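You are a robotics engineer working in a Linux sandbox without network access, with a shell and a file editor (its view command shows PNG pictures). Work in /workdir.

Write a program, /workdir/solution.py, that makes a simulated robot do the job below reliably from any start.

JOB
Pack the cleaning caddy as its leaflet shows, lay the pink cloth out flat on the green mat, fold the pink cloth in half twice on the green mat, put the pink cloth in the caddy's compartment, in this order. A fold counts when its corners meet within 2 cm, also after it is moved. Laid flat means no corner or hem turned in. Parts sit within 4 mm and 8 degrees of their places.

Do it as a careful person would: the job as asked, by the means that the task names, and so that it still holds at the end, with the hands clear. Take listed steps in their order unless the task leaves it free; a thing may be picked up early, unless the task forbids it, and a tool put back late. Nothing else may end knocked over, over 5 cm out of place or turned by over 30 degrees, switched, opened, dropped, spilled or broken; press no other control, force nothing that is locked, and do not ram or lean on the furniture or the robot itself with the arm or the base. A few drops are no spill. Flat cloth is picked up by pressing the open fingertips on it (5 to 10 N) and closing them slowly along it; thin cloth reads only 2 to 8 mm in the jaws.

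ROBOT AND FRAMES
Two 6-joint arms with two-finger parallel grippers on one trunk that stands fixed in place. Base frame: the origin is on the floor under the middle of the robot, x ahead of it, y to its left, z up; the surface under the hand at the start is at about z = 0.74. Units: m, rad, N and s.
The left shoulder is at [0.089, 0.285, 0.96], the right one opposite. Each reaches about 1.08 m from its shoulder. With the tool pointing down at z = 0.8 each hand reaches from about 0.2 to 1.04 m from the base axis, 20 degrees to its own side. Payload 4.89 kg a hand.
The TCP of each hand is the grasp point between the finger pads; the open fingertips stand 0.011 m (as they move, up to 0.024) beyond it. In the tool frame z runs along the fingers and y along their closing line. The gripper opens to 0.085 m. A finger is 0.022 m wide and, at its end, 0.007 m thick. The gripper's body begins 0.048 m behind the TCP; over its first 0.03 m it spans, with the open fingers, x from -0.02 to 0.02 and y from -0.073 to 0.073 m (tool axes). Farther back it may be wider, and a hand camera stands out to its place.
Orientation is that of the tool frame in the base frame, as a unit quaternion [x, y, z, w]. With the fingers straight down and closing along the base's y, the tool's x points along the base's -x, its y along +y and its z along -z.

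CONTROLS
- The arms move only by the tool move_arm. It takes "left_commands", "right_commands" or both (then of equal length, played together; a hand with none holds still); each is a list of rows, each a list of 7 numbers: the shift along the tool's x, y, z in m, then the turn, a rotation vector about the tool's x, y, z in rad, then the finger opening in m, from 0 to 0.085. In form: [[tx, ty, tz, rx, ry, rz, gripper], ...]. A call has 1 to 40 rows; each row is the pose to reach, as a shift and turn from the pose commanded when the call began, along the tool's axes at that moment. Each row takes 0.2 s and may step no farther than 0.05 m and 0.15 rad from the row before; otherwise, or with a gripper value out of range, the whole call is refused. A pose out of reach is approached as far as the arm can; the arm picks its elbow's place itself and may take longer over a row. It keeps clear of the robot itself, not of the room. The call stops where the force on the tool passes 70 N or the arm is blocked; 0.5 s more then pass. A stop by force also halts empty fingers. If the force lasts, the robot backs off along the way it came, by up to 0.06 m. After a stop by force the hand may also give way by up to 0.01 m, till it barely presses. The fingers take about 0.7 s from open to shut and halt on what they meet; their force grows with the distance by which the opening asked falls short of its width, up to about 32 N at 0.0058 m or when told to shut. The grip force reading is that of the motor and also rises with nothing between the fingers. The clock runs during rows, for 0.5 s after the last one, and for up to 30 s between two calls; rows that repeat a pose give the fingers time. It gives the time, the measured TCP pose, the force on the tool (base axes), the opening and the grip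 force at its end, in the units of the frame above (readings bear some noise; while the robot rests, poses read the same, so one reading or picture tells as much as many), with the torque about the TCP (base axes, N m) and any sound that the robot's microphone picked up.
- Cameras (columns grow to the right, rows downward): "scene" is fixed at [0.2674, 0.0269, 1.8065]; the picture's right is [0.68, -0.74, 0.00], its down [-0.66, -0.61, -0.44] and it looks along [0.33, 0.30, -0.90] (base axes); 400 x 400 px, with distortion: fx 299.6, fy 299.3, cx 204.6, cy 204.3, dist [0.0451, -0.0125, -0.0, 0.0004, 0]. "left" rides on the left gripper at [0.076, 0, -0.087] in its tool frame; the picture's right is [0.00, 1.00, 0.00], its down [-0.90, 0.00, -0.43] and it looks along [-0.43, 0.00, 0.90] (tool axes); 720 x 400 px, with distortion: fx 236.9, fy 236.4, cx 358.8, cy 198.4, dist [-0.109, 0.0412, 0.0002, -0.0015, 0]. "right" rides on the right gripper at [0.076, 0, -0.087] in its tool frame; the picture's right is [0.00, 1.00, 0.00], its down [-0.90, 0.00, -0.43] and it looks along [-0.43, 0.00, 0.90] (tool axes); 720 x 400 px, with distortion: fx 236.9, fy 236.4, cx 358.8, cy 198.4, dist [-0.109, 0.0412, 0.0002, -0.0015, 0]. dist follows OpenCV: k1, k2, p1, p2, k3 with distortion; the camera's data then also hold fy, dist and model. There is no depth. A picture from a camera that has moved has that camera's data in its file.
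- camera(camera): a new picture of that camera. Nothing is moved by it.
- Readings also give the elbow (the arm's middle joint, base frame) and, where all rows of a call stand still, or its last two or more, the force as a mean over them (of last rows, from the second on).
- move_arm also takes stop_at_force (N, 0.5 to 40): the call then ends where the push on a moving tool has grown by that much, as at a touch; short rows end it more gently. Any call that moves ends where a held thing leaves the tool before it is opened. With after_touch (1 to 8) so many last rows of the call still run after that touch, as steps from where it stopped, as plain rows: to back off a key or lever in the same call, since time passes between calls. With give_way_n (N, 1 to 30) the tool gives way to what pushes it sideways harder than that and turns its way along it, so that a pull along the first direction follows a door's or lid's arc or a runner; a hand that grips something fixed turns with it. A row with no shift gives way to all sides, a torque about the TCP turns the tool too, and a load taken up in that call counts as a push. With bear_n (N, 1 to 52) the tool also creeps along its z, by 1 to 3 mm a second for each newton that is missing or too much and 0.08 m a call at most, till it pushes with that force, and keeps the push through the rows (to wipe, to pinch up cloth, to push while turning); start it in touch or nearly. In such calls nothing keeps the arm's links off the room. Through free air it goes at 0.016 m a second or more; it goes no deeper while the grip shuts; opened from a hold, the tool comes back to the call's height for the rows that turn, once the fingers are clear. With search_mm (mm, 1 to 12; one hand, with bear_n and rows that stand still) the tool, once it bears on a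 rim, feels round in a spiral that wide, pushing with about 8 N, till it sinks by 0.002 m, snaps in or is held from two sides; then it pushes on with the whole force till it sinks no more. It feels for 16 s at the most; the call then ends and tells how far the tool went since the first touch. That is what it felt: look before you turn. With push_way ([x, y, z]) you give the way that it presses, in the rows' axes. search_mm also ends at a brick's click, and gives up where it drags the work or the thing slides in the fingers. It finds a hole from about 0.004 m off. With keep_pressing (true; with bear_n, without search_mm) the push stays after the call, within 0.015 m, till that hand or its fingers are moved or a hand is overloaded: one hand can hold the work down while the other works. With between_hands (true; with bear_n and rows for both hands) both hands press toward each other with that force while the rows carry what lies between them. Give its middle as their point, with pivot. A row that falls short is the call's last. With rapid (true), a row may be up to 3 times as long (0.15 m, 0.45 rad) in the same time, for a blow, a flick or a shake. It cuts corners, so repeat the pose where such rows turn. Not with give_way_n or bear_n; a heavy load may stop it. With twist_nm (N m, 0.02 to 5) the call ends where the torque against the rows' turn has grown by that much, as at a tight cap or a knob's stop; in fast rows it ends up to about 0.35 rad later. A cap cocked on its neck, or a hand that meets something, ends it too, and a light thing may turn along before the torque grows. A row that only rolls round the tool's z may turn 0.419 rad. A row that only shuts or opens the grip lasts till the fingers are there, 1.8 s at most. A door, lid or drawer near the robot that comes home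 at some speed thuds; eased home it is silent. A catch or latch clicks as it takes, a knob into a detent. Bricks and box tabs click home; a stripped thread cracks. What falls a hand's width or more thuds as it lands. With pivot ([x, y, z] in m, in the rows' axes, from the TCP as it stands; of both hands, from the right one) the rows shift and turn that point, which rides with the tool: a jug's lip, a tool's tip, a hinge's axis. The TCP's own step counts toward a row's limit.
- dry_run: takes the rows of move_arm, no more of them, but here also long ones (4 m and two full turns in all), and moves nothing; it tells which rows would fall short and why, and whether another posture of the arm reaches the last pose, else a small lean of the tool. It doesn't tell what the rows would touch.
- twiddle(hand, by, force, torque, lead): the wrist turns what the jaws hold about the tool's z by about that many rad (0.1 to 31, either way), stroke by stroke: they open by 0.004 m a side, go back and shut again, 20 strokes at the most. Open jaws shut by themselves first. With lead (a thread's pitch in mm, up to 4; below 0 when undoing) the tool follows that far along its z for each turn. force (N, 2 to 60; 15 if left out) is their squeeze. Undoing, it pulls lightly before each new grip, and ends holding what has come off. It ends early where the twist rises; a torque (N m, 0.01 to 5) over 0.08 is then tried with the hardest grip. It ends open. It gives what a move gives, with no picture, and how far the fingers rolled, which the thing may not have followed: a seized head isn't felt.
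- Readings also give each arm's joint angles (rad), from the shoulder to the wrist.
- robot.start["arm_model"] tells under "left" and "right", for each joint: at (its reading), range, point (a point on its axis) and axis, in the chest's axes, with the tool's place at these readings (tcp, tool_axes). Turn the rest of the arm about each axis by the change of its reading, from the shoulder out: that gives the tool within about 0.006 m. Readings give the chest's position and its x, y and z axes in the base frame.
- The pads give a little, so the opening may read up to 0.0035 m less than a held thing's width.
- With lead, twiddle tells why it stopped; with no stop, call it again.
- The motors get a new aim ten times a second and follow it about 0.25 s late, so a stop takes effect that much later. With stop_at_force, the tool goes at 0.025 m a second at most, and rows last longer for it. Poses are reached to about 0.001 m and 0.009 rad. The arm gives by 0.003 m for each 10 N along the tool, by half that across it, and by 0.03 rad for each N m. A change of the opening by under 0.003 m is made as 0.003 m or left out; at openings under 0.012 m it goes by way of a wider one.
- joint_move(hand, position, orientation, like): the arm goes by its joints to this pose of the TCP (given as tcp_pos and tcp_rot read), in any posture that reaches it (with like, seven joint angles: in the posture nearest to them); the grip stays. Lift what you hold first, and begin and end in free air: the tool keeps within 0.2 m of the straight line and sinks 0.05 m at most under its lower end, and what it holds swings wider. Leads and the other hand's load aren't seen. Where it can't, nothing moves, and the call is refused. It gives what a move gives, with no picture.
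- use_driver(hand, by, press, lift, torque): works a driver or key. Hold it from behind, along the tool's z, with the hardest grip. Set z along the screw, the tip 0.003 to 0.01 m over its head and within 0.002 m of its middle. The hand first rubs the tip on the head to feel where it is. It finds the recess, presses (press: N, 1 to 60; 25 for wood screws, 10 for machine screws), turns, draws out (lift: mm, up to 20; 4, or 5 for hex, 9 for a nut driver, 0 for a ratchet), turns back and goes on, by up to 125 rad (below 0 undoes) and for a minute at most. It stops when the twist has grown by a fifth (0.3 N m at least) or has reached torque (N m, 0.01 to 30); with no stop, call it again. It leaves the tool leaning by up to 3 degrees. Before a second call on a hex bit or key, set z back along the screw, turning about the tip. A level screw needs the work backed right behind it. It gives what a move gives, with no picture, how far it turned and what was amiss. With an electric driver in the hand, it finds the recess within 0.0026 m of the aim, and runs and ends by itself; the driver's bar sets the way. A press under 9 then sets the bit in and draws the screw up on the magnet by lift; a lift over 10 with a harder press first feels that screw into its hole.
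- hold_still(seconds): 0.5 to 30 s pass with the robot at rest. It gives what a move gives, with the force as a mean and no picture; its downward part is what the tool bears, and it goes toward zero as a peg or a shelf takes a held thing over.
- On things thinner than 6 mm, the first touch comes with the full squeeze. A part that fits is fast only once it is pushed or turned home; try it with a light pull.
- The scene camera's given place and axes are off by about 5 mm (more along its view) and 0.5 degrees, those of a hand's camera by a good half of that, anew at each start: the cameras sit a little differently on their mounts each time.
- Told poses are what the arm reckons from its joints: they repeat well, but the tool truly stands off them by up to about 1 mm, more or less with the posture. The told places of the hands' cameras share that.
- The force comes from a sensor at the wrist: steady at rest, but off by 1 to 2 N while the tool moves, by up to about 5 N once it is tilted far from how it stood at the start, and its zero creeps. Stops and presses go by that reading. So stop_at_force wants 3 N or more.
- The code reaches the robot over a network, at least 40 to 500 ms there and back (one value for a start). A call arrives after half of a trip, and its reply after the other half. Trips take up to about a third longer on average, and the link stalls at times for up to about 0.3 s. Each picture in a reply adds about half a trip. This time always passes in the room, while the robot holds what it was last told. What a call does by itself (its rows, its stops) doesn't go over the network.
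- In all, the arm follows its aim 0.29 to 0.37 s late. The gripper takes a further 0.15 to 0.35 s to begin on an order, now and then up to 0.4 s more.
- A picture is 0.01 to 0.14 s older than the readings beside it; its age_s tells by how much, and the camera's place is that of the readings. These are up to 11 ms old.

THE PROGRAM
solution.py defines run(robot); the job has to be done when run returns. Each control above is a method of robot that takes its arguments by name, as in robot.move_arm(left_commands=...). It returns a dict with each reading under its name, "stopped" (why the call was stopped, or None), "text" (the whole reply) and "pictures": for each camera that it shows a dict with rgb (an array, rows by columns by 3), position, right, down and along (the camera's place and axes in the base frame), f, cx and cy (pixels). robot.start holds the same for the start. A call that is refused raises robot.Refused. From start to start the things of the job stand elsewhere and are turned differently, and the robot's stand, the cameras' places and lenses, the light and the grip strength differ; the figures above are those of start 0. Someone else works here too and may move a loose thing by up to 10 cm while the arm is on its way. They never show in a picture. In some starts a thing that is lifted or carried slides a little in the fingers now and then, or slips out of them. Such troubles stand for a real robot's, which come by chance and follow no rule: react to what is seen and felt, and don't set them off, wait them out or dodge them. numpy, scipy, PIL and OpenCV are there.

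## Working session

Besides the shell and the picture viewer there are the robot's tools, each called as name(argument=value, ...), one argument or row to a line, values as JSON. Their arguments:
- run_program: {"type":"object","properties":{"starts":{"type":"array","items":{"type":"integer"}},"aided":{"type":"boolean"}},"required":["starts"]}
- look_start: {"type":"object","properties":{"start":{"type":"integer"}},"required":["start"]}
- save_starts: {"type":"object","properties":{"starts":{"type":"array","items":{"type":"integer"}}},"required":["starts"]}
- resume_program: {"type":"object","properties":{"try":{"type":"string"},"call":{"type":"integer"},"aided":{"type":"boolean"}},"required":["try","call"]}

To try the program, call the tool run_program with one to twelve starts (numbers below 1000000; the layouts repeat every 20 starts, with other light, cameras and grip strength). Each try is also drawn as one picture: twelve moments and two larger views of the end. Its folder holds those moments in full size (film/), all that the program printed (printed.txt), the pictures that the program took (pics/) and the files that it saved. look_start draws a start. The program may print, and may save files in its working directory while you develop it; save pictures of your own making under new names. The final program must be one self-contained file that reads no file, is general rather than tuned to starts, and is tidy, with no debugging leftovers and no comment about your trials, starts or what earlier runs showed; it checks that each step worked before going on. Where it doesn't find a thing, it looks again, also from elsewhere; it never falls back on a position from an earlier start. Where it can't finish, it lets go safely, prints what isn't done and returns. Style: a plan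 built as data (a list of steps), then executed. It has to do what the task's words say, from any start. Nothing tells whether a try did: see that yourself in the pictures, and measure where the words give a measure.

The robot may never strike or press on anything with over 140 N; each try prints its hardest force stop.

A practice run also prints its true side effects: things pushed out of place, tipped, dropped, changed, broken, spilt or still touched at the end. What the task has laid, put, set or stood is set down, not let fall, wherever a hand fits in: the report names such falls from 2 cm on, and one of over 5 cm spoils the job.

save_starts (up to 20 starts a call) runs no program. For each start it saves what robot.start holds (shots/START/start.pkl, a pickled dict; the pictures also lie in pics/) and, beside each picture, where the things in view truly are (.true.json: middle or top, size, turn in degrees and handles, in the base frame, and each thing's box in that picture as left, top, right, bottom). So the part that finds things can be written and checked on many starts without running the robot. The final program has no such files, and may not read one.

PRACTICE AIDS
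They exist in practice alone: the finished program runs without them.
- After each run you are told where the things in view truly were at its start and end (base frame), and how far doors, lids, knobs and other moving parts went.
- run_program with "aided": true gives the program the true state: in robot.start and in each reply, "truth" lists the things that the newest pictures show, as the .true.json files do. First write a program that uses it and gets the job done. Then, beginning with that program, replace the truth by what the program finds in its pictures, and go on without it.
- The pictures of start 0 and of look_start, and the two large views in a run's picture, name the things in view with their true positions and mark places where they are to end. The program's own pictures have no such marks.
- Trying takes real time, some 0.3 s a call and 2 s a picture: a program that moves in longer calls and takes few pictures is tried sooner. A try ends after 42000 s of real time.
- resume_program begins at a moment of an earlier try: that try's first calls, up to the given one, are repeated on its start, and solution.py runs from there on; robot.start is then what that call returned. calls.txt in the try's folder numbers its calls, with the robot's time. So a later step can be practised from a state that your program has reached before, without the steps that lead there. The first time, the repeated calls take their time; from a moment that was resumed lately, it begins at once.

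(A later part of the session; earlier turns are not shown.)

```bash
cd /workdir; cat dev/f_bench.py dev/g_pack.py
```

```text
# ---------------------------------------------------------------- knowing the bench

PARKED = {'left': (0.42, 0.32, 1.1), 'right': (0.45, -0.3, 1.05)}

# Lookouts: the TCP's shift from the mat's front left corner, its height, yaw and pitch.
LOOKOUTS = (((0.1, -0.28), 1.1, 0.0, 0.1), ((0.12, -0.48), 1.08, 0.0, 0.0), ((0.2, -0.3), 1.06, -1.3, -0.4),
            ((0.15, -0.45), 1.06, 1.2, 0.0), ((0.05, -0.18), 1.04, -0.4, -0.1))

# Close views of the caddy from all sides, by which the camera is calibrated: the same, from the caddy's middle.
CLOSE_VIEWS = (((0.0, 0.0), 0.9, 0.0, 0.0), ((-0.02, 0.02), 0.9, -1.57, -0.6), ((-0.08, 0.0), 0.92, -2.5, -0.2),
               ((-0.04, -0.02), 0.92, 1.2, 0.1))

# Close views of an item that may have fallen: the same, from its place.
PEEKS = (((0.02, 0.0), 0.9, 0.0, 0.0), ((0.0, -0.11), 0.9, 0.0, 0.0), ((-0.08, 0.0), 0.9, 0.0, 0.25), ((0.0, 0.11), 0.9, 0.0, 0.0),
         ((0.0, -0.02), 0.88, -1.57, -0.65), ((-0.03, -0.08), 0.92, 1.2, 0.1), ((-0.07, -0.05), 0.88, -2.1, -0.6),
         ((0.03, -0.17), 0.9, 0.0, 0.0), ((-0.12, -0.1), 0.94, 0.5, 0.3), ((-0.08, -0.17), 0.9, 0.0, 0.25))


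class Bench:
    """What the robot has seen of the bench."""

    def __init__(self, rig):
        self.rig = rig
        self.mount = Rot.identity(), np.zeros(3)
        self.mat_rgb = self.corner = self.room = self.zone = self.view = self.cloth = self.spots = None
        self.packed, self.tried, self.let_go_at, self.folds = set(), set(), {}, 0

    @property
    def caddy(self):
        return self.room.things['caddy']

    def look(self):
        rig = self.rig
        data = rig.robot.camera(camera='left')['pictures']['left']
        view = View(data, rig.position('left'), rig.turn('left'), rig.width('left'), self.mat_rgb)
        remount(view, *self.mount)
        self.mat_rgb = view.mat_rgb
        return view

    def views(self, origin, lookouts, load=None):
        """Yields a view from each of the lookouts that the left hand can get to."""
        for shift, z, yaw, pitch in lookouts:
            position, turn, opening = at(origin + shift, z), down(yaw, pitch), OPEN if load is None else self.rig.grip['left']
            if room_for(self.rig, self.room, 'left', position, turn, opening, load).min() < -0.002:
                continue
            try:
                travel(self.rig, self.room, 'left', position, turn, opening, load)
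            except NoWay:
                continue
            yield self.look()

    def within_reach(self, xy):
        return self.corner[0] - 0.05 < xy[0] < self.room.boards_x + 0.04 and self.corner[1] - 0.82 < xy[1] < self.corner[1] + 0.04

    def note_items(self, view, but=None):
        """Notes the loose items that this view shows and returns their names."""
        seen = {item.name: spot_item(view, item, self.within_reach) for item in ITEMS if item.name not in self.packed | {but}}
        seen = {name: shape for name, shape in seen.items() if shape is not None}
        self.room.things.update(seen)
        return set(seen)

    def hidden(self, view, name):
        """Whether another item stands between the camera and this one."""
        shape = self.room.things[name]
        sight = np.linspace(view.position, shape.middle, 40)
        return any(self.room.things[item.name].distance(sight).min() < 0.006
                   for item in ITEMS if item.name != name and item.name in self.room.things)

    def note_caddy(self, view, anywhere=False):
        """Notes the caddy's place if this view shows it: near where it was or, in a wide view, anywhere."""
        rough = spot_caddy(view) if anywhere else self.caddy
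        caddy = rough and fit_caddy([view], rough)
        if caddy:
            self.room.things['caddy'] = caddy
            self.room.things.update({item.name: self.seat_of(item) for item in ITEMS if item.name in self.packed})
        return bool(caddy)

    def seat_of(self, item):
        return shape_of(item, at(self.caddy.place(item.well), Caddy.FLOOR_Z))

    def find_caddy(self, load=None):
        if not any(self.note_caddy(view, anywhere=True) for view in self.views(self.corner, LOOKOUTS, load)):
            raise Trouble('the caddy is not to be seen')

    def find_items(self, names):
        missing = set(names)
        for view in self.views(self.corner, LOOKOUTS if missing else ()):
            missing -= self.note_items(view)
            if not missing:
                break
        return missing

    def find_fallen(self, item):
        """Notes the pose of an item that may have fallen over, or into the caddy."""
        self.room.things.pop(item.name, None)
        for view in itertools.chain(self.views(self.corner, LOOKOUTS), self.views(self.caddy.middle, CLOSE_VIEWS)):
            self.note_items(view, but=item.name)
            for near in [xy for _, xy in patches_of(view, item) if self.within_reach(xy)][:2]:
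                shape = spot_fallen(list(itertools.islice(self.views(near, PEEKS), 3)), item, near)
                note_fallen(self, item, shape)
                if shape:
                    self.room.things[item.name] = shape
                    return
        raise Trouble('the %s is not to be seen' % item.name)


def survey(bench):
    """Finds the mat, the caddy and the items, and calibrates the camera on the caddy."""
    rig = bench.rig
    for shift, pitch in (((0, 0, 0), 0.25), ((-0.04, -0.1, 0.06), 0.15), ((0.06, 0.0, 0.08), 0.05)):
        rig.follow({'left': [(np.add(PARKED['left'], shift), down(0, pitch), OPEN)], 'right': [(PARKED['right'], down(), OPEN)]})
        view = bench.look()
        bounds = mat_bounds(view)
        if bounds:
            break
    else:
        raise Trouble('the mat is not to be seen')
    bench.corner = np.array(bounds[:2])
    bench.room = Room(bounds[1] + 0.021, bounds[2] - 0.03)
    bench.note_items(view)
    bench.find_caddy()
    bench.room.boards_x = max(bench.room.boards_x, bench.caddy.middle[0] + Caddy.HALF[0] + 0.01)
    bench.find_items(item.name for item in ITEMS if item.name not in bench.room.things)
    fitted = fit_caddy(list(bench.views(bench.caddy.middle, CLOSE_VIEWS)), bench.caddy, calibrate=True)
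    if not fitted:
        raise Trouble('the caddy is not where it was seen')
    bench.room.things['caddy'], bench.mount = fitted


# ---------------------------------------------------------------- packing

Grasp = namedtuple('Grasp', 'position turn goal end_turn opening rise')
YAWS = np.radians(np.arange(-150, 151, 10))


def holds(item, shape, grip, pitch, depth):
    """The hand's poses (yaws, positions, turns) at the item: pitched against its axis, the fingertips `depth` past it."""
    slant, way = np.arccos(shape.axis[2]), angle_of(shape.axis)
    yaws = YAWS if abs(shape.axis[2]) > 0.98 else wrap(way + np.array([0, np.pi]))
    turns = Rot.from_rotvec(slant * np.cross(UP, at(heading(way), 0))) * Rot.concatenate([down(yaw, pitch) for yaw in yaws])
    return yaws, shape.foot + shape.axis * grip - turns.apply(UP) * (tip_reach(2 * item.radius) - depth), turns


def choose_grasp(bench, item, goal, needed):
    """The grip that leaves the most room, at least the `needed`, both where the item is and at its goal; or None."""
    shape, opening = bench.room.things[item.name], 2 * item.radius + 0.014
    slants = np.arccos([shape.axis[2], goal.axis[2]])
    if slants[1] > 0.9:
        grips, pitches = item.height * np.array([0.5, 0.35, 0.65]), np.outer([1.57, 1.25, 1.9, 0.9, 2.2, 2.4], [1, -1]).ravel()
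    elif slants[0] > 0.9:
        grips, pitches = np.subtract(item.grips, 0.02), (0.7, 0.8, 0.95, 0.55, -0.8, -0.95, -1.1)
    else:
        grips, pitches = np.subtract(item.grips, 0.02), (0, -0.2, -0.35, -0.5, -0.65, -0.8, 0.2, 0.35, 0.5)
    best = (-np.inf, None)
    for deepest, grip, pitch in itertools.product((0.02, 0.007) if slants[0] > 0.3 else (0.02,), grips, pitches):
        leans = np.abs(slants - abs(pitch))
        if leans.max() > 1.12:
            continue
        depth = min([deepest] + [(item.radius - 0.002 - 0.011 * np.sin(lean)) / np.cos(lean) for lean in leans[slants > 0.9]])
        ends = [holds(item, place, grip + depth * (slants[1] < 0.9), pitch, depth) for place in (shape, goal)]
        gaps = [np.min([room_for(bench.rig, bench.room, 'left', positions + z * UP, turns, width, skip=[item.name])
                        for z in (0, 0.14)], axis=0).clip(max=0.012) for (_, positions, turns), width in zip(ends, (opening, opening - 0.006))]
        (yaws, positions, turns), (end_yaws, _, end_turns) = ends
        score = (np.minimum(gaps[0][:, None], gaps[1]) + 0.3 * (gaps[0][:, None] + gaps[1]) - 0.0006 * np.abs(yaws[:, None] - end_yaws)
                 - 0.0001 * np.abs(end_yaws) - 0.003 * leans[1] - 0.6 * (0.02 - deepest))
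        score[(gaps[0][:, None] < needed) | (gaps[1] < (-0.01 if slants[1] < 0.9 else -0.002))] = -np.inf
        (i, j), rise = np.unravel_index(np.argmax(score), score.shape), (item.height - grip + 0.05 - depth) * UP
        if score[i, j] > best[0]:
            best = score[i, j], Grasp(positions[i], turns[int(i)], goal, end_turns[int(j)], opening, rise)
        if best[0] > 0.0185:
            break
    return best[1]


def hover_over(bench, grasp):
    travel(bench.rig, bench.room, 'left', grasp.position + grasp.rise, grasp.turn, grasp.opening, sink=grasp.rise[2])


def reach_round(bench, item, grasp):
    """Lowers the open fingers round the item. Tells whether they got there and it is seen between them."""
    rig = bench.rig
    rig.go('left', grasp.position + grasp.rise - 0.015 * UP, grasp.turn)
    if not rig.go('left', grasp.position, grasp.turn, step=0.005, stop_at_force=8):
        view = bench.look()
        log('   between', round(agreement(view, item, bench.room.things[item.name]), 2))
        if bench.hidden(view, item.name) or agreement(view, item, bench.room.things[item.name]) > 0.5:
            return True
    rig.go('left', grasp.position + grasp.rise, grasp.turn, step=0.025)
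    return False


def approach(bench, item):
    """Brings the open fingers round the standing item, following it if it has been moved, and returns the grasp."""
    things = bench.room.things
    for _ in range(3):
        if item.name not in things and bench.find_items([item.name]):
            break
        grasp, planned = choose_grasp(bench, item, bench.seat_of(item), -0.01), things[item.name].foot
        if grasp is None:
            break
        hover_over(bench, grasp)
        if item.name not in bench.note_items(bench.look()):
            del things[item.name]
            continue
        shift = things[item.name].foot - planned
        grasp = grasp._replace(position=grasp.position + shift)
        if np.linalg.norm(shift) < 0.007 and reach_round(bench, item, grasp):
            return grasp
    raise Trouble('could not get the fingers round the %s' % item.name)


class Held:
    """An item in the left hand."""

    def __init__(self, rig, item, shape):
        self.rig, self.item, self.width = rig, item, rig.width('left')
        to_tool = rig.turn('left').inv()
        self.foot = to_tool.apply(shape.foot - rig.position('left')) * [1, 0, 1]
        heights = np.linspace(0.6 * item.radius, item.height - item.radius, 4)
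        self.balls = self.foot + heights[:, None] * to_tool.apply(shape.axis), np.full(4, item.radius)

    def foot_z(self):
        return (self.rig.position('left') + self.rig.turn('left').apply(self.foot))[2]

    def tcp_for(self, xy, z, turn):
        return at(xy, z) - turn.apply(self.foot)

    def check(self):
        if abs(self.rig.width('left') - self.width) > 0.0035:
            raise Trouble('the %s has slipped from the fingers' % self.item.name)


def push_into_well(bench, held, turn):
    """Lowers the item into its well, feeling for it where it meets the rim. Tells whether it went home."""
    rig, aim = bench.rig, bench.caddy.place(held.item.well)
    for attempt in range(4):
        rig.go('left', held.tcp_for(aim, Caddy.RIM_Z + 0.008, turn), turn, step=0.02)
        free = rig.force('left')
        if attempt == 3:
            rig.fingers(['left'], [rig.grip['left']] * 3, bear_n=12, search_mm=9, push_way=turn.inv().apply(-UP).tolist())
        else:
            rig.go('left', held.tcp_for(aim, Caddy.FLOOR_Z - 0.003, turn), turn, step=0.004, stop_at_force=8)
        if held.foot_z() > Caddy.FLOOR_Z + 0.003:
            rig.go('left', rig.position('left') - 0.003 * UP, rest=2)
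            if (rig.force('left') - free)[2] < 3:
                rig.go('left', rig.position('left') - (held.foot_z() - Caddy.FLOOR_Z + 0.003) * UP, step=0.004, stop_at_force=10)
        held.check()
        if held.foot_z() < Caddy.FLOOR_Z + 0.01:
            return True
        aim = aim + 0.0015 * unit((rig.force('left') - free)[:2])
    return False


def take(bench, item, grasp):
    """Grips the item that is between the fingers and lifts it."""
    rig, stood = bench.rig, bench.room.things.pop(item.name)
    rig.fingers(['left'], [2 * item.radius - 0.007])
    if abs(rig.width('left') - 2 * item.radius + 0.002) > (0.005 if stood.axis[2] > 0.9 else 0.0065):
        rig.fingers(['left'], [grasp.opening])
        rig.go('left', grasp.position + grasp.rise, step=0.025)
        raise Trouble('the fingers have missed the %s' % item.name)
    held = Held(rig, item, stood)
    rig.go('left', grasp.position + 0.05 * UP, step=0.025)
    note_lifted(bench, item, held, grasp)
    held.check()
    return held


def put_in_well(bench, item, grasp):
    """Takes the item that is between the fingers, carries it to its well and pushes it home."""
    rig, room, held = bench.rig, bench.room, take(bench, item, grasp)

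    def hover(z):
        position = held.tcp_for(bench.caddy.place(item.well), z, grasp.end_turn)
        travel(rig, room, 'left', position, grasp.end_turn, load=held.balls, sink=z - Caddy.FLOOR_Z)
        held.check()

    hover(MAT_Z + 0.14)
    if not bench.note_caddy(bench.look()):
        if not any(bench.note_caddy(view) for view in bench.views(bench.caddy.middle, [((-0.03, 0.0), 1.0, 0.0, 0.0)], held.balls)):
            bench.find_caddy(held.balls)
        hover(MAT_Z + 0.14)
    seated = push_into_well(bench, held, grasp.end_turn)
    if not seated:
        rig.go('left', rig.position('left') + 0.05 * UP, step=0.025)
        travel(rig, room, 'left', grasp.position + 0.03 * UP, grasp.turn, load=held.balls)
        rig.go('left', grasp.position - 0.004 * UP, step=0.004, stop_at_force=4)
    rig.fingers(['left'], [grasp.opening - 0.006])
    rig.go('left', rig.position('left') + grasp.rise, step=0.025)
    if not seated:
        raise Trouble('the %s does not go into its well' % item.name)
    seat = bench.seat_of(item)
    fit, shape = refit(bench.look(), item, seat, 0.002)
    log('   seated check', item.name, round(fit, 2), ((shape.foot - seat.foot) * 1000).round(1))
    if fit < 0.4 or np.linalg.norm(shape.foot - seat.foot) > 0.012:
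        raise Trouble('the %s is not seen in its well' % item.name)


def resting_places(bench, item):
    """The item lying in the middle of the empty compartment, the handiest way round first."""
    middle = at(bench.caddy.place(Caddy.COMPARTMENT), Caddy.FLOOR_Z + item.radius)
    return [shape_of(item, middle - axis * item.height / 2, axis) for axis in (at(heading(angle), 0) for angle in (-2.4, -0.8, 2.4))]


def lay_ready(bench, item, grasp):
    """Takes the item that is between the fingers and lays it down where it can be gripped for its well."""
    rig, held = bench.rig, take(bench, item, grasp)
    position = held.tcp_for(grasp.goal.foot, grasp.goal.foot[2], grasp.end_turn)
    travel(rig, bench.room, 'left', position + 0.05 * UP, grasp.end_turn, load=held.balls, sink=0.05)
    held.check()
    rig.go('left', position - 0.004 * UP, step=0.005, stop_at_force=4)
    rig.fingers(['left'], [grasp.opening])
    rig.go('left', position + 0.08 * UP, step=0.025)


def rake(bench, item):
    """Rolls a lying item out from where the fingers cannot get round it."""
    rig, room, shape, plans = bench.rig, bench.room, bench.room.things[item.name], []
    across = unit(np.cross(UP, shape.axis))

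    def freedom(way):
        path = shape.middle + np.linspace(0.01, 0.05, 5)[:, None] * way
        gaps = [thing.distance(path).min() for name, thing in room.things.items() if name != item.name]
        return min(*gaps, path[:, 0].min() - bench.corner[0], 0.8 * item.radius) - 0.003 * way[1]

    way = max((across, -across), key=freedom)
    yaws = wrap(angle_of(shape.axis) + np.arange(4) * np.pi / 2)
    turns = Rot.concatenate([Rot.from_rotvec(lean * at(heading(angle), 0)) * down(yaw)
                             for lean, angle in ((0, 0), (0.4, 0), (0.4, -0.8), (0.7, 0), (0.7, -0.8)) for yaw in yaws])
    for behind, along in itertools.product(np.linspace(item.radius + 0.009, 0, 5), (0, -0.25, 0.25)):
        tip = shape.middle + along * item.height * shape.axis - behind * way + UP * np.sqrt(max(item.radius ** 2 - max(behind - 0.007, 0) ** 2, 0))
        positions = tip - turns.apply(UP) * tip_reach(0)
        gaps = np.min([room_for(rig, room, 'left', positions + shift, turns, 0.0, skip=[item.name])
                       for shift in (0.06 * UP, 0, 0.04 * way)], axis=0)
        scores = 10 * np.minimum(gaps + 0.003, 0) + behind - 0.01 * abs(along) - 0.0002 * np.arange(len(gaps))
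        plans.append((scores.max(), positions[np.argmax(scores)], turns[int(np.argmax(scores))], behind))
    score, position, turn, behind = max(plans, key=lambda plan: plan[0])
    log('   RAKE', round(score, 3), round(behind, 4), way.round(2))
    if score < -0.06:
        raise Trouble('no room to get at the %s' % item.name)
    travel(rig, room, 'left', position + 0.06 * UP, turn, 0.0, sink=0.06)
    rig.go('left', position + 0.015 * UP, step=0.02)
    rig.go('left', position - 0.004 * UP, step=0.003, stop_at_force=3)
    rig.go('left', rig.position('left') + (0.018 + behind) * way, step=0.003, stop_at_force=10)
    rig.go('left', rig.position('left') + 0.07 * UP, step=0.025)


def hover_over_fallen(bench, item, goals):
    """Takes the hand over the item, for the first of these goals that a grasp can serve. Returns that grasp, or None."""
    needed = -0.01 if bench.room.things[item.name].axis[2] > 0.97 else -0.002
    for grasp in filter(None, (choose_grasp(bench, item, goal, needed) for goal in goals)):
        try:
            hover_over(bench, grasp)
        except NoWay:
            continue
        return grasp
    return None


def retrieve(bench, item):
    """Packs an item that may have fallen anywhere, even into its well; it is first moved if it lies badly for that."""
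    for _ in range(6):
        bench.find_caddy()
        bench.find_fallen(item)
        shape, seat = bench.room.things[item.name], bench.seat_of(item)
        if shape.axis[2] > 0.97 and np.linalg.norm(shape.foot - seat.foot) < 0.006:
            return
        grasp = hover_over_fallen(bench, item, [seat] + resting_places(bench, item))
        log('   RETRIEVE', 'rake' if not grasp else 'direct' if grasp.goal is seat else 'relay')
        if grasp and reach_round(bench, item, grasp):
            if grasp.goal is seat:
                return put_in_well(bench, item, grasp)
            lay_ready(bench, item, grasp)
        elif abs(shape.axis[2]) < 0.9:
            rake(bench, item)
    raise Trouble('the %s cannot be gripped for its well' % item.name)


def pack(bench, item):
    if item.name not in bench.tried:
        bench.tried.add(item.name)
        put_in_well(bench, item, approach(bench, item))
    else:
        retrieve(bench, item)
    bench.packed.add(item.name)
    bench.room.things[item.name] = bench.seat_of(item)
```

```bash
cd /workdir; bash dev/mk.sh h_outline.py i_cloth.py j_fold.py k_plan.py z_debug.py; python3 dev/lint.py solution.py | grep -v "unused local" | head
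```

```text
unused globals ['VARIANT', 'film', 'new_trial', 'pack', 'run', 'second_view', 'setup19', 'setup_at']
unused methods []
long lines [1183, 1292, 1900, 1905, 1915, 1918, 1919, 1922, 1926, 1946, 1947, 1952, 1954, 1962, 1964, 1971, 1976, 1986]
```

run_program(
  starts=[601,602,603,607,608,609,610,614,615,616,617,619],
  aided=true,
)

```text
start 601: the program ran to its end; ended at 559 s after 230 calls; force stops 0; side effects: none; picture: runs/049_start601/film.png
truly, at the start (base frame, m): alcohol bottle middle [0.556, 0.574, 0.789], turned -53.0 degrees; contact cleaner can middle [0.526, 0.287, 0.792], turned 127.0 degrees; swab tube middle [0.489, 0.531, 0.785], turned -112.0 degrees; flux pen middle [0.533, 0.389, 0.799], turned -90.0 degrees; grease pot middle [0.519, 0.069, 0.765], turned -143.0 degrees; solder tube middle [0.729, 0.187, 0.783], turned 54.0 degrees; pink cloth middle [0.771, -0.018, 0.759], its own corners [[0.732, -0.047, 0.741], [0.704, 0.018, 0.761], [0.694, -0.006, 0.764], [0.894, -0.104, 0.754]], 24% lying open; green mat top [0.798, -0.012, 0.74], turned 90.0 degrees; caddy's compartment top [0.71, 0.373, 0.745], turned 90.0 degrees; direction contact pad middle [0.523, -0.25, 0.75], turned -90.0 degrees; cleaning caddy middle [0.71, 0.435, 0.755], turned -90.0 degrees; direction key middle [0.713, -0.265, 0.747], turned -90.0 degrees; front shell middle [0.613, -0.315, 0.752], turned -90.0 degrees; button contact pad middle [0.523, -0.325, 0.75], turned -90.0 degrees; menu key middle [0.773, -0.215, 0.747], turned -90.0 degrees; menu key middle [0.773, -0.265, 0.747], turned -90.0 degrees
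truly, at the end (base frame, m): alcohol bottle middle [0.775, 0.564, 0.794], turned -54.0 degrees; contact cleaner can middle [0.775, 0.506, 0.797], turned 127.0 degrees; swab tube middle [0.71, 0.564, 0.79], turned -111.0 degrees; flux pen middle [0.709, 0.507, 0.804], turned -90.0 degrees; grease pot middle [0.644, 0.566, 0.77], turned -143.0 degrees; solder tube middle [0.644, 0.507, 0.788], turned 54.0 degrees; pink cloth middle [0.717, 0.377, 0.75], its own corners [[0.649, 0.3, 0.747], [0.647, 0.306, 0.748], [0.655, 0.305, 0.753], [0.659, 0.297, 0.746]], 26% lying open; green mat top [0.798, -0.012, 0.74], turned 90.0 degrees; caddy's compartment top [0.71, 0.373, 0.745], turned 90.0 degrees; button contact pad middle [0.523, -0.325, 0.75], turned -90.0 degrees; direction contact pad middle [0.523, -0.25, 0.75], turned -90.0 degrees; menu contact pad middle [0.523, -0.395, 0.75], turned -90.0 degrees; front shell middle [0.613, -0.315, 0.752], turned -90.0 degrees; pad circuit board middle [0.523, -0.53, 0.753], turned -90.0 degrees; back shell middle [0.613, -0.52, 0.748], turned -90.0 degrees; cleaning caddy middle [0.71, 0.435, 0.755], turned -90.0 degrees
Done.

start 602: the program ran to its end; ended at 623 s after 265 calls; force stops 0; side effects: none; picture: runs/049_start602/film.png
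truly, at the start (base frame, m): alcohol bottle middle [0.548, 0.44, 0.789], turned -34.0 degrees; contact cleaner can middle [0.542, 0.143, 0.792], turned -163.0 degrees; swab tube middle [0.501, 0.555, 0.785], turned -142.0 degrees; flux pen middle [0.533, 0.389, 0.799], turned -90.0 degrees; grease pot middle [0.53, 0.285, 0.765], turned -97.0 degrees; solder tube middle [0.477, 0.499, 0.783], turned 143.0 degrees; pink cloth middle [0.769, 0.061, 0.759], its own corners [[0.75, 0.043, 0.741], [0.699, 0.087, 0.757], [0.684, 0.059, 0.756], [0.891, -0.023, 0.742]], 24% lying open; green mat top [0.798, -0.012, 0.74], turned 90.0 degrees; caddy's compartment top [0.71, 0.373, 0.745], turned 90.0 degrees; direction contact pad middle [0.523, -0.25, 0.75], turned -90.0 degrees; cleaning caddy middle [0.71, 0.435, 0.755], turned -90.0 degrees; menu key middle [0.773, -0.215, 0.747], turned -90.0 degrees; direction key middle [0.713, -0.265, 0.747], turned -90.0 degrees; front shell middle [0.613, -0.315, 0.752], turned -90.0 degrees; button contact pad middle [0.523, -0.325, 0.75], turned -90.0 degrees; menu key middle [0.773, -0.265, 0.747], turned -90.0 degrees
truly, at the end (base frame, m): alcohol bottle middle [0.776, 0.564, 0.794], turned -87.0 degrees; contact cleaner can middle [0.775, 0.506, 0.797], turned -154.0 degrees; swab tube middle [0.71, 0.565, 0.79], turned -143.0 degrees; flux pen middle [0.709, 0.506, 0.804], turned -90.0 degrees; grease pot middle [0.644, 0.565, 0.77], turned -97.0 degrees; solder tube middle [0.643, 0.507, 0.788], turned 143.0 degrees; pink cloth middle [0.712, 0.381, 0.752], its own corners [[0.637, 0.315, 0.746], [0.641, 0.318, 0.748], [0.645, 0.31, 0.752], [0.669, 0.302, 0.748]], 25% lying open; green mat top [0.798, -0.012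, 0.74], turned 90.0 degrees; caddy's compartment top [0.709, 0.372, 0.745], turned 90.0 degrees; button contact pad middle [0.523, -0.325, 0.75], turned -90.0 degrees; direction contact pad middle [0.523, -0.25, 0.75], turned -90.0 degrees; menu contact pad middle [0.523, -0.395, 0.75], turned -90.0 degrees; front shell middle [0.613, -0.315, 0.752], turned -90.0 degrees; pad circuit board middle [0.523, -0.53, 0.753], turned -90.0 degrees; back shell middle [0.613, -0.52, 0.748], turned -90.0 degrees; cleaning caddy middle [0.71, 0.434, 0.755], turned -90.0 degrees
Could not pack the contact cleaner can: the contact cleaner can has slipped from the fingers.
Done.

start 603: the program ran to its end; ended at 595 s after 233 calls; force stops 0; side effects: none; picture: runs/049_start603/film.png
truly, at the start (base frame, m): alcohol bottle middle [0.509, 0.174, 0.789], turned -70.0 degrees; contact cleaner can middle [0.55, 0.06, 0.792], turned -107.0 degrees; swab tube middle [0.492, 0.515, 0.785], turned 155.0 degrees; flux pen middle [0.483, 0.339, 0.799], turned -90.0 degrees; grease pot middle [0.446, 0.113, 0.765], turned -7.0 degrees; solder tube middle [0.448, 0.266, 0.783], turned -85.0 degrees; pink cloth middle [0.635, -0.038, 0.762], its own corners [[0.591, -0.067, 0.741], [0.586, 0.031, 0.758], [0.577, 0.021, 0.761], [0.727, -0.13, 0.741]], 23% lying open; green mat top [0.748, -0.062, 0.74], turned 90.0 degrees; caddy's compartment top [0.66, 0.323, 0.745], turned 90.0 degrees; cleaning caddy middle [0.66, 0.385, 0.755], turned -90.0 degrees; menu key middle [0.723, -0.265, 0.747], turned -90.0 degrees; direction key middle [0.663, -0.315, 0.747], turned -90.0 degrees; menu key middle [0.723, -0.315, 0.747], turned -90.0 degrees; direction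 contact pad middle [0.473, -0.3, 0.75], turned -90.0 degrees; front shell middle [0.563, -0.365, 0.752], turned -90.0 degrees; button contact pad middle [0.473, -0.375, 0.75], turned -90.0 degrees
truly, at the end (base frame, m): alcohol bottle middle [0.724, 0.515, 0.794], turned -70.0 degrees; contact cleaner can middle [0.725, 0.457, 0.797], turned -107.0 degrees; swab tube middle [0.658, 0.515, 0.79], turned 157.0 degrees; flux pen middle [0.659, 0.457, 0.804], turned -90.0 degrees; grease pot middle [0.592, 0.515, 0.77], turned -3.0 degrees; solder tube middle [0.592, 0.457, 0.788], turned -84.0 degrees; pink cloth middle [0.66, 0.326, 0.751], its own corners [[0.594, 0.248, 0.747], [0.59, 0.259, 0.75], [0.596, 0.255, 0.752], [0.599, 0.245, 0.746]], 25% lying open; green mat top [0.748, -0.062, 0.74], turned 90.0 degrees; caddy's compartment top [0.659, 0.323, 0.745], turned 90.0 degrees; button contact pad middle [0.473, -0.375, 0.75], turned -90.0 degrees; direction contact pad middle [0.473, -0.3, 0.75], turned -90.0 degrees; menu contact pad middle [0.473, -0.445, 0.75], turned -90.0 degrees; front shell middle [0.563, -0.365, 0.752], turned -90.0 degrees; pad circuit board middle [0.473, -0.58, 0.753], turned -90.0 degrees; back shell middle [0.563, -0.57, 0.748], turned -90.0 degrees; cleaning caddy middle [0.659, 0.385, 0.755], turned -90.0 degrees
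Done.

start 607: the program ran to its end; ended at 1010 s after 354 calls; force stops 0; side effects: none; picture: runs/049_start607/film.png
truly, at the start (base frame, m): alcohol bottle middle [0.602, 0.647, 0.789], turned 172.0 degrees; contact cleaner can middle [0.536, 0.36, 0.792], turned -118.0 degrees; swab tube middle [0.522, 0.45, 0.785], turned 53.0 degrees; flux pen middle [0.583, 0.439, 0.799], turned -90.0 degrees; grease pot middle [0.773, 0.217, 0.765], turned -49.0 degrees; solder tube middle [0.549, 0.534, 0.783], turned -107.0 degrees; pink cloth middle [0.816, 0.102, 0.758], its own corners [[0.789, 0.066, 0.741], [0.746, 0.118, 0.758], [0.727, 0.102, 0.757], [0.958, 0.046, 0.749]], 24% lying open; green mat top [0.848, 0.038, 0.74], turned 90.0 degrees; caddy's compartment top [0.76, 0.423, 0.745], turned 90.0 degrees; direction contact pad middle [0.573, -0.2, 0.75], turned -90.0 degrees; button contact pad middle [0.573, -0.275, 0.75], turned -90.0 degrees; front shell middle [0.663, -0.265, 0.752], turned -90.0 degrees; direction key middle [0.763, -0.215, 0.747], turned -90.0 degrees; menu key middle [0.823, -0.165, 0.747], turned -90.0 degrees; cleaning caddy middle [0.76, 0.485, 0.755], turned -90.0 degrees; menu contact pad middle [0.573, -0.345, 0.75], turned -90.0 degrees
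truly, at the end (base frame, m): alcohol bottle middle [0.826, 0.615, 0.794], turned 172.0 degrees; contact cleaner can middle [0.826, 0.558, 0.797], turned -118.0 degrees; swab tube middle [0.76, 0.615, 0.79], turned 52.0 degrees; flux pen middle [0.759, 0.557, 0.804], turned -90.0 degrees; grease pot middle [0.694, 0.615, 0.77], turned -48.0 degrees; solder tube middle [0.694, 0.557, 0.788], turned -106.0 degrees; pink cloth middle [0.758, 0.43, 0.751], its own corners [[0.684, 0.359, 0.748], [0.683, 0.369, 0.749], [0.693, 0.361, 0.762], [0.693, 0.354, 0.749]], 25% lying open; green mat top [0.848, 0.038, 0.74], turned 90.0 degrees; caddy's compartment top [0.76, 0.423, 0.745], turned 90.0 degrees; button contact pad middle [0.573, -0.275, 0.75], turned -90.0 degrees; direction contact pad middle [0.573, -0.2, 0.75], turned -90.0 degrees; menu contact pad middle [0.573, -0.345, 0.75], turned -90.0 degrees; front shell middle [0.663, -0.265, 0.752], turned -90.0 degrees; pad circuit board middle [0.573, -0.48, 0.753], turned -90.0 degrees; back shell middle [0.663, -0.47, 0.748], turned -90.0 degrees
Could not fold the cloth in half again: the fold is not neat.
Done.

start 608: the program ran to its end; ended at 478 s after 229 calls; force stops 0; side effects: none; picture: runs/049_start608/film.png
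truly, at the start (base frame, m): alcohol bottle middle [0.616, 0.55, 0.789], turned -111.0 degrees; contact cleaner can middle [0.581, 0.486, 0.792], turned -78.0 degrees; swab tube middle [0.553, 0.601, 0.785], turned 54.0 degrees; flux pen middle [0.583, 0.439, 0.799], turned -90.0 degrees; grease pot middle [0.593, 0.316, 0.765], turned 77.0 degrees; solder tube middle [0.572, 0.384, 0.783], turned -136.0 degrees; pink cloth middle [0.782, 0.135, 0.761], its own corners [[0.77, 0.103, 0.741], [0.706, 0.165, 0.767], [0.747, 0.08, 0.788], [0.889, 0.091, 0.743]], 22% lying open; green mat top [0.848, 0.038, 0.74], turned 90.0 degrees; caddy's compartment top [0.76, 0.423, 0.745], turned 90.0 degrees; direction contact pad middle [0.573, -0.2, 0.75], turned -90.0 degrees; button contact pad middle [0.573, -0.275, 0.75], turned -90.0 degrees; front shell middle [0.663, -0.265, 0.752], turned -90.0 degrees; cleaning caddy middle [0.76, 0.485, 0.755], turned -90.0 degrees; direction key middle [0.763, -0.215, 0.747], turned -90.0 degrees; menu contact pad middle [0.573, -0.345, 0.75], turned -90.0 degrees; menu key middle [0.823, -0.165, 0.747], turned -90.0 degrees
truly, at the end (base frame, m): alcohol bottle middle [0.826, 0.614, 0.794], turned 168.0 degrees; contact cleaner can middle [0.826, 0.556, 0.797], turned -78.0 degrees; swab tube middle [0.761, 0.614, 0.79], turned 53.0 degrees; flux pen middle [0.76, 0.556, 0.804], turned -90.0 degrees; grease pot middle [0.694, 0.616, 0.77], turned 77.0 degrees; solder tube middle [0.693, 0.556, 0.788], turned -136.0 degrees; pink cloth middle [0.764, 0.421, 0.752], its own corners [[0.697, 0.35, 0.75], [0.705, 0.351, 0.756], [0.704, 0.339, 0.746], [0.7, 0.346, 0.748]], 25% lying open; green mat top [0.848, 0.038, 0.74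], turned 90.0 degrees; caddy's compartment top [0.76, 0.423, 0.745], turned 90.0 degrees; button contact pad middle [0.573, -0.275, 0.75], turned -90.0 degrees; direction contact pad middle [0.573, -0.2, 0.75], turned -90.0 degrees; menu contact pad middle [0.573, -0.345, 0.75], turned -90.0 degrees; front shell middle [0.663, -0.265, 0.752], turned -90.0 degrees; pad circuit board middle [0.573, -0.48, 0.753], turned -90.0 degrees; back shell middle [0.663, -0.47, 0.748], turned -90.0 degrees
Done.

start 609: the program ran to its end; ended at 829 s after 326 calls; force stops 0; side effects: none; picture: runs/049_start609/film.png
truly, at the start (base frame, m): alcohol bottle middle [0.485, 0.375, 0.789], turned -51.0 degrees; contact cleaner can middle [0.429, 0.465, 0.792], turned 169.0 degrees; swab tube middle [0.512, 0.679, 0.785], turned -27.0 degrees; flux pen middle [0.483, 0.489, 0.799], turned -90.0 degrees; grease pot middle [0.492, 0.178, 0.765], turned 18.0 degrees; solder tube middle [0.594, 0.229, 0.783], turned 138.0 degrees; pink cloth middle [0.726, 0.088, 0.758], its own corners [[0.699, 0.069, 0.741], [0.664, 0.127, 0.769], [0.653, 0.105, 0.769], [0.847, 0.0, 0.743]], 25% lying open; green mat top [0.748, 0.088, 0.74], turned 90.0 degrees; caddy's compartment top [0.66, 0.473, 0.745], turned 90.0 degrees; direction contact pad middle [0.473, -0.15, 0.75], turned -90.0 degrees; cleaning caddy middle [0.66, 0.535, 0.755], turned -90.0 degrees; button contact pad middle [0.473, -0.225, 0.75], turned -90.0 degrees; front shell middle [0.563, -0.215, 0.752], turned -90.0 degrees; direction key middle [0.663, -0.165, 0.747], turned -90.0 degrees; menu key middle [0.723, -0.115, 0.747], turned -90.0 degrees; menu key middle [0.723, -0.165, 0.747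], turned -90.0 degrees
truly, at the end (base frame, m): alcohol bottle middle [0.727, 0.664, 0.794], turned -51.0 degrees; contact cleaner can middle [0.725, 0.607, 0.797], turned 170.0 degrees; swab tube middle [0.661, 0.664, 0.79], turned -26.0 degrees; flux pen middle [0.66, 0.607, 0.804], turned -89.0 degrees; grease pot middle [0.595, 0.665, 0.77], turned 19.0 degrees; solder tube middle [0.595, 0.606, 0.788], turned 138.0 degrees; pink cloth middle [0.663, 0.475, 0.75], its own corners [[0.595, 0.432, 0.751], [0.597, 0.423, 0.753], [0.606, 0.389, 0.746], [0.605, 0.406, 0.754]], 26% lying open; green mat top [0.748, 0.088, 0.74], turned 90.0 degrees; caddy's compartment top [0.66, 0.473, 0.745], turned 90.0 degrees; button contact pad middle [0.473, -0.225, 0.75], turned -90.0 degrees; direction contact pad middle [0.473, -0.15, 0.75], turned -90.0 degrees; menu contact pad middle [0.473, -0.295, 0.75], turned -90.0 degrees; front shell middle [0.563, -0.215, 0.752], turned -90.0 degrees; pad circuit board middle [0.473, -0.43, 0.753], turned -90.0 degrees; back shell middle [0.563, -0.42, 0.748], turned -90.0 degrees; cleaning caddy middle [0.66, 0.535, 0.755], turned -90.0 degrees
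Could not lay the cloth out flat: the cloth does not come to lie flat.
Done.

start 610: the program ran to its end; ended at 1064 s after 388 calls; force stops 0; side effects: none; picture: runs/049_start610/film.png
truly, at the start (base frame, m): alcohol bottle middle [0.438, 0.141, 0.789], turned -151.0 degrees; contact cleaner can middle [0.526, 0.054, 0.792], turned -63.0 degrees; swab tube middle [0.403, 0.429, 0.785], turned -97.0 degrees; flux pen middle [0.433, 0.339, 0.799], turned -90.0 degrees; grease pot middle [0.535, 0.124, 0.765], turned 60.0 degrees; solder tube middle [0.39, 0.257, 0.783], turned -163.0 degrees; pink cloth middle [0.604, -0.081, 0.763], its own corners [[0.604, -0.112, 0.741], [0.526, -0.074, 0.749], [0.594, -0.144, 0.79], [0.744, -0.073, 0.745]], 20% lying open; green mat top [0.698, -0.062, 0.74], turned 90.0 degrees; caddy's compartment top [0.61, 0.323, 0.745], turned 90.0 degrees; cleaning caddy middle [0.61, 0.385, 0.755], turned -90.0 degrees; leaflet middle [0.898, 0.329, 0.873], turned -84.0 degrees; menu key middle [0.673, -0.265, 0.747], turned -90.0 degrees; direction key middle [0.613, -0.315, 0.747], turned -90.0 degrees; direction contact pad middle [0.423, -0.3, 0.75], turned -90.0 degrees; menu key middle [0.673, -0.315, 0.747], turned -90.0 degrees; front shell middle [0.513, -0.365, 0.752], turned -90.0 degrees
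truly, at the end (base frame, m): alcohol bottle middle [0.675, 0.515, 0.794], turned -150.0 degrees; contact cleaner can middle [0.676, 0.457, 0.797], turned -63.0 degrees; swab tube middle [0.611, 0.514, 0.79], turned -118.0 degrees; flux pen middle [0.609, 0.456, 0.804], turned -90.0 degrees; grease pot middle [0.544, 0.515, 0.77], turned -48.0 degrees; solder tube middle [0.545, 0.457, 0.788], turned -163.0 degrees; pink cloth middle [0.606, 0.326, 0.751], its own corners [[0.541, 0.253, 0.759], [0.551, 0.255, 0.766], [0.544, 0.245, 0.747], [0.55, 0.262, 0.747]], 24% lying open; green mat top [0.698, -0.062, 0.74], turned 90.0 degrees; caddy's compartment top [0.61, 0.323, 0.745], turned 90.0 degrees; button contact pad middle [0.423, -0.375, 0.75], turned -90.0 degrees; direction contact pad middle [0.423, -0.3, 0.75], turned -90.0 degrees; menu contact pad middle [0.423, -0.445, 0.75], turned -90.0 degrees; front shell middle [0.513, -0.365, 0.752], turned -90.0 degrees; pad circuit board middle [0.423, -0.58, 0.753], turned -90.0 degrees; back shell middle [0.513, -0.57, 0.748], turned -90.0 degrees; cleaning caddy middle [0.61, 0.385, 0.755], turned -90.0 degrees
Could not pack the grease pot: stopped in row 6 (left hand): the held thing left the tool; the commanded pose is now the measured one.
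Done.

start 614: the program ran to its end; ended at 1124 s after 402 calls; force stops 0; side effects: none; picture: runs/049_start614/film.png
truly, at the start (base frame, m): alcohol bottle middle [0.412, 0.552, 0.789], turned 103.0 degrees; contact cleaner can middle [0.381, 0.339, 0.792], turned 46.0 degrees; swab tube middle [0.448, 0.398, 0.785], turned -54.0 degrees; flux pen middle [0.433, 0.489, 0.799], turned -90.0 degrees; grease pot middle [0.406, 0.65, 0.765], turned -48.0 degrees; solder tube middle [0.468, 0.685, 0.783], turned -115.0 degrees; pink cloth middle [0.66, 0.127, 0.759], its own corners [[0.642, 0.097, 0.741], [0.584, 0.138, 0.771], [0.593, 0.128, 0.77], [0.778, 0.08, 0.741]], 24% lying open; green mat top [0.698, 0.088, 0.74], turned 90.0 degrees; caddy's compartment top [0.61, 0.473, 0.745], turned 90.0 degrees; cleaning caddy middle [0.61, 0.535, 0.755], turned -90.0 degrees; direction contact pad middle [0.423, -0.15, 0.75], turned -90.0 degrees; direction key middle [0.613, -0.165, 0.747], turned -90.0 degrees; menu key middle [0.673, -0.115, 0.747], turned -90.0 degrees; front shell middle [0.513, -0.215, 0.752], turned -90.0 degrees; button contact pad middle [0.423, -0.225, 0.75], turned -90.0 degrees; menu key middle [0.673, -0.165, 0.747], turned -90.0 degrees
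truly, at the end (base frame, m): alcohol bottle middle [0.672, 0.667, 0.794], turned -156.0 degrees; contact cleaner can middle [0.672, 0.609, 0.797], turned 46.0 degrees; swab tube middle [0.606, 0.668, 0.79], turned -53.0 degrees; flux pen middle [0.607, 0.609, 0.804], turned -68.0 degrees; grease pot middle [0.54, 0.667, 0.77], turned -28.0 degrees; solder tube middle [0.541, 0.609, 0.788], turned -116.0 degrees; pink cloth middle [0.538, 0.122, 0.743], its own corners [[0.402, -0.032, 0.745], [0.419, 0.23, 0.765], [0.682, 0.269, 0.743], [0.645, 0.016, 0.741]], 89% lying open; green mat top [0.698, 0.088, 0.74], turned 90.0 degrees; caddy's compartment top [0.607, 0.475, 0.745], turned 90.0 degrees; menu key middle [0.673, -0.115, 0.747], turned -90.0 degrees; menu key middle [0.673, -0.165, 0.747], turned -90.0 degrees; direction key middle [0.613, -0.165, 0.747], turned -90.0 degrees; front shell middle [0.513, -0.215, 0.752], turned -90.0 degrees; direction contact pad middle [0.423, -0.15, 0.75], turned -90.0 degrees; leaflet middle [0.872, 0.468, 0.873], turned -96.0 degrees; button contact pad middle [0.423, -0.225, 0.75], turned -90.0 degrees
Could not pack the flux pen: the flux pen does not go into its well.
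Could not lay the cloth out flat: the cloth does not come to lie flat.
Could not fold the cloth in half again: the fold is not neat.
TIME UP

start 615: the program ran to its end; ended at 713 s after 344 calls; force stops 0; side effects: none; picture: runs/049_start615/film.png
truly, at the start (base frame, m): alcohol bottle middle [0.533, 0.404, 0.789], turned -107.0 degrees; contact cleaner can middle [0.67, 0.143, 0.792], turned -36.0 degrees; swab tube middle [0.49, 0.501, 0.785], turned -173.0 degrees; flux pen middle [0.533, 0.339, 0.799], turned -90.0 degrees; grease pot middle [0.554, 0.236, 0.765], turned -174.0 degrees; solder tube middle [0.551, 0.066, 0.783], turned -163.0 degrees; pink cloth middle [0.74, -0.042, 0.758], its own corners [[0.708, -0.084, 0.741], [0.679, -0.009, 0.766], [0.704, -0.073, 0.785], [0.832, -0.131, 0.741]], 24% lying open; green mat top [0.798, -0.062, 0.74], turned 90.0 degrees; caddy's compartment top [0.71, 0.323, 0.745], turned 90.0 degrees; cleaning caddy middle [0.71, 0.385, 0.755], turned -90.0 degrees; direction contact pad middle [0.523, -0.3, 0.75], turned -90.0 degrees; direction key middle [0.713, -0.315, 0.747], turned -90.0 degrees; front shell middle [0.613, -0.365, 0.752], turned -90.0 degrees; button contact pad middle [0.523, -0.375, 0.75], turned -90.0 degrees; menu key middle [0.773, -0.265, 0.747], turned -90.0 degrees; menu key middle [0.773, -0.315, 0.747], turned -90.0 degrees
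truly, at the end (base frame, m): alcohol bottle middle [0.716, 0.547, 0.794], turned -121.0 degrees; contact cleaner can middle [0.757, 0.505, 0.797], turned -4.0 degrees; swab tube middle [0.669, 0.501, 0.79], turned -137.0 degrees; flux pen middle [0.711, 0.459, 0.804], turned -60.0 degrees; grease pot middle [0.623, 0.454, 0.77], turned 98.0 degrees; solder tube middle [0.564, 0.311, 0.751], turned 12.0 degrees; pink cloth middle [0.74, -0.042, 0.758], its own corners [[0.708, -0.084, 0.741], [0.679, -0.009, 0.766], [0.704, -0.073, 0.785], [0.832, -0.131, 0.741]], 24% lying open; green mat top [0.798, -0.062, 0.74], turned 90.0 degrees; caddy's compartment top [0.804, 0.364, 0.745], turned 134.0 degrees; cleaning caddy middle [0.761, 0.408, 0.755], turned -46.0 degrees; direction contact pad middle [0.523, -0.3, 0.75], turned -90.0 degrees; button contact pad middle [0.523, -0.375, 0.75], turned -90.0 degrees; menu contact pad middle [0.523, -0.445, 0.75], turned -90.0 degrees; leaflet middle [1.054, 0.328, 0.873], turned -90.0 degrees; front shell middle [0.613, -0.365, 0.752], turned -90.0 degrees; direction key middle [0.713, -0.315, 0.747], turned -90.0 degrees
Could not pack the grease pot: stopped in row 4 (left hand): the held thing left the tool; the commanded pose is now the measured one.
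Could not pack the grease pot: stopped in row 15 (left hand): the held thing left the tool; the commanded pose is now the measured one.
Could not pack the solder tube: stopped in row 12 (left hand): the held thing left the tool; the commanded pose is now the measured one.
Could not pack the solder tube: stopped in row 5 (left hand): the held thing left the tool; the commanded pose is now the measured one.
Could not pack the solder tube: the fingers have missed the solder tube.
Could not pack the solder tube: the solder tube has slipped from the fingers.
Not done: pack the solder tube; find room for the cloth; lay the cloth out flat; fold the cloth in half; fold the cloth in half again; put the cloth in the compartment.

start 616: the program ran to its end; ended at 434 s after 214 calls; force stops 0; side effects: none; picture: runs/049_start616/film.png
truly, at the start (base frame, m): alcohol bottle middle [0.589, 0.635, 0.789], turned -89.0 degrees; contact cleaner can middle [0.599, 0.329, 0.792], turned -8.0 degrees; swab tube middle [0.548, 0.551, 0.785], turned -55.0 degrees; flux pen middle [0.583, 0.439, 0.799], turned -90.0 degrees; grease pot middle [0.568, 0.231, 0.765], turned -76.0 degrees; solder tube middle [0.605, 0.528, 0.783], turned -90.0 degrees; pink cloth middle [0.804, 0.134, 0.758], its own corners [[0.777, 0.094, 0.741], [0.73, 0.143, 0.758], [0.716, 0.135, 0.759], [0.937, 0.071, 0.748]], 24% lying open; green mat top [0.848, 0.038, 0.74], turned 90.0 degrees; caddy's compartment top [0.76, 0.423, 0.745], turned 90.0 degrees; direction contact pad middle [0.573, -0.2, 0.75], turned -90.0 degrees; cleaning caddy middle [0.76, 0.485, 0.755], turned -90.0 degrees; button contact pad middle [0.573, -0.275, 0.75], turned -90.0 degrees; front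 shell middle [0.663, -0.265, 0.752], turned -90.0 degrees
truly, at the end (base frame, m): alcohol bottle middle [0.825, 0.617, 0.794], turned -79.0 degrees; contact cleaner can middle [0.825, 0.559, 0.797], turned -8.0 degrees; swab tube middle [0.759, 0.616, 0.79], turned -55.0 degrees; flux pen middle [0.759, 0.559, 0.804], turned -90.0 degrees; grease pot middle [0.693, 0.616, 0.77], turned -78.0 degrees; solder tube middle [0.693, 0.559, 0.788], turned -92.0 degrees; pink cloth middle [0.755, 0.43, 0.75], its own corners [[0.692, 0.349, 0.746], [0.688, 0.353, 0.75], [0.686, 0.362, 0.752], [0.694, 0.361, 0.753]], 26% lying open; green mat top [0.848, 0.038, 0.74], turned 90.0 degrees; caddy's compartment top [0.76, 0.424, 0.745], turned 90.0 degrees; button contact pad middle [0.573, -0.275, 0.75], turned -90.0 degrees; direction contact pad middle [0.573, -0.2, 0.75], turned -90.0 degrees; menu contact pad middle [0.573, -0.345, 0.75], turned -90.0 degrees; front shell middle [0.663, -0.265, 0.752], turned -90.0 degrees; pad circuit board middle [0.573, -0.48, 0.753], turned -90.0 degrees; back shell middle [0.663, -0.47, 0.748], turned -90.0 degrees
Done.

start 617: the program ran to its end; ended at 438 s after 214 calls; force stops 0; side effects: none; picture: runs/049_start617/film.png
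truly, at the start (base frame, m): alcohol bottle middle [0.514, 0.523, 0.789], turned 158.0 degrees; contact cleaner can middle [0.659, 0.212, 0.792], turned -179.0 degrees; swab tube middle [0.486, 0.6, 0.785], turned -145.0 degrees; flux pen middle [0.483, 0.389, 0.799], turned -90.0 degrees; grease pot middle [0.492, 0.449, 0.765], turned -7.0 degrees; solder tube middle [0.451, 0.533, 0.783], turned 69.0 degrees; pink cloth middle [0.628, 0.013, 0.761], its own corners [[0.616, -0.022, 0.741], [0.543, 0.026, 0.757], [0.552, 0.04, 0.769], [0.78, 0.011, 0.741]], 25% lying open; green mat top [0.748, -0.012, 0.74], turned 90.0 degrees; caddy's compartment top [0.66, 0.373, 0.745], turned 90.0 degrees; cleaning caddy middle [0.66, 0.435, 0.755], turned -90.0 degrees; direction contact pad middle [0.473, -0.25, 0.75], turned -90.0 degrees; menu key middle [0.723, -0.215, 0.747], turned -90.0 degrees; direction key middle [0.663, -0.265, 0.747], turned -90.0 degrees; menu key middle [0.723, -0.265, 0.747], turned -90.0 degrees; front shell middle [0.563, -0.315, 0.752], turned -90.0 degrees
truly, at the end (base frame, m): alcohol bottle middle [0.726, 0.565, 0.794], turned 148.0 degrees; contact cleaner can middle [0.726, 0.506, 0.797], turned -178.0 degrees; swab tube middle [0.66, 0.564, 0.79], turned -155.0 degrees; flux pen middle [0.66, 0.507, 0.804], turned -89.0 degrees; grease pot middle [0.595, 0.565, 0.77], turned -7.0 degrees; solder tube middle [0.594, 0.508, 0.788], turned 69.0 degrees; pink cloth middle [0.661, 0.377, 0.749], its own corners [[0.591, 0.302, 0.748], [0.588, 0.31, 0.748], [0.595, 0.31, 0.752], [0.598, 0.299, 0.746]], 27% lying open; green mat top [0.748, -0.012, 0.74], turned 90.0 degrees; caddy's compartment top [0.66, 0.373, 0.745], turned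 90.0 degrees; button contact pad middle [0.473, -0.325, 0.75], turned -90.0 degrees; direction contact pad middle [0.473, -0.25, 0.75], turned -90.0 degrees; menu contact pad middle [0.473, -0.395, 0.75], turned -90.0 degrees; front shell middle [0.563, -0.315, 0.752], turned -90.0 degrees; pad circuit board middle [0.473, -0.53, 0.753], turned -90.0 degrees; back shell middle [0.563, -0.52, 0.748], turned -90.0 degrees; cleaning caddy middle [0.66, 0.435, 0.755], turned -90.0 degrees
Done.

start 619: the program ran to its end; ended at 580 s after 230 calls; force stops 0; side effects: none; picture: runs/049_start619/film.png
truly, at the start (base frame, m): alcohol bottle middle [0.504, 0.42, 0.789], turned -70.0 degrees; contact cleaner can middle [0.488, 0.181, 0.792], turned -43.0 degrees; swab tube middle [0.46, 0.535, 0.785], turned 162.0 degrees; flux pen middle [0.483, 0.339, 0.799], turned -90.0 degrees; grease pot middle [0.463, 0.277, 0.765], turned -107.0 degrees; solder tube middle [0.44, 0.449, 0.783], turned -91.0 degrees; pink cloth middle [0.655, -0.044, 0.758], its own corners [[0.617, -0.074, 0.741], [0.6, 0.005, 0.75], [0.568, -0.04, 0.752], [0.794, -0.105, 0.753]], 25% lying open; green mat top [0.748, -0.062, 0.74], turned 90.0 degrees; caddy's compartment top [0.66, 0.323, 0.745], turned 90.0 degrees; cleaning caddy middle [0.66, 0.385, 0.755], turned -90.0 degrees; direction contact pad middle [0.473, -0.3, 0.75], turned -90.0 degrees; menu key middle [0.723, -0.265, 0.747], turned -90.0 degrees; direction key middle [0.663, -0.315, 0.747], turned -90.0 degrees; menu key middle [0.723, -0.315, 0.747], turned -90.0 degrees; front shell middle [0.563, -0.365, 0.752], turned -90.0 degrees; leaflet middle [0.886, 0.23, 0.873], turned -91.0 degrees
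truly, at the end (base frame, m): alcohol bottle middle [0.727, 0.514, 0.794], turned -150.0 degrees; contact cleaner can middle [0.727, 0.456, 0.797], turned -42.0 degrees; swab tube middle [0.66, 0.515, 0.79], turned 153.0 degrees; flux pen middle [0.661, 0.456, 0.804], turned -90.0 degrees; grease pot middle [0.595, 0.514, 0.77], turned -107.0 degrees; solder tube middle [0.595, 0.456, 0.788], turned -91.0 degrees; pink cloth middle [0.665, 0.329, 0.751], its own corners [[0.606, 0.249, 0.746], [0.601, 0.252, 0.75], [0.599, 0.254, 0.754], [0.608, 0.255, 0.756]], 24% lying open; green mat top [0.748, -0.062, 0.74], turned 90.0 degrees; caddy's compartment top [0.66, 0.322, 0.745], turned 90.0 degrees; button contact pad middle [0.473, -0.375, 0.75], turned -90.0 degrees; direction contact pad middle [0.473, -0.3, 0.75], turned -90.0 degrees; menu contact pad middle [0.473, -0.445, 0.75], turned -90.0 degrees; front shell middle [0.563, -0.365, 0.752], turned -90.0 degrees; pad circuit board middle [0.473, -0.58, 0.753], turned -90.0 degrees; back shell middle [0.563, -0.57, 0.748], turned -90.0 degrees; cleaning caddy middle [0.66, 0.384, 0.755], turned -90.0 degrees
Done.
```

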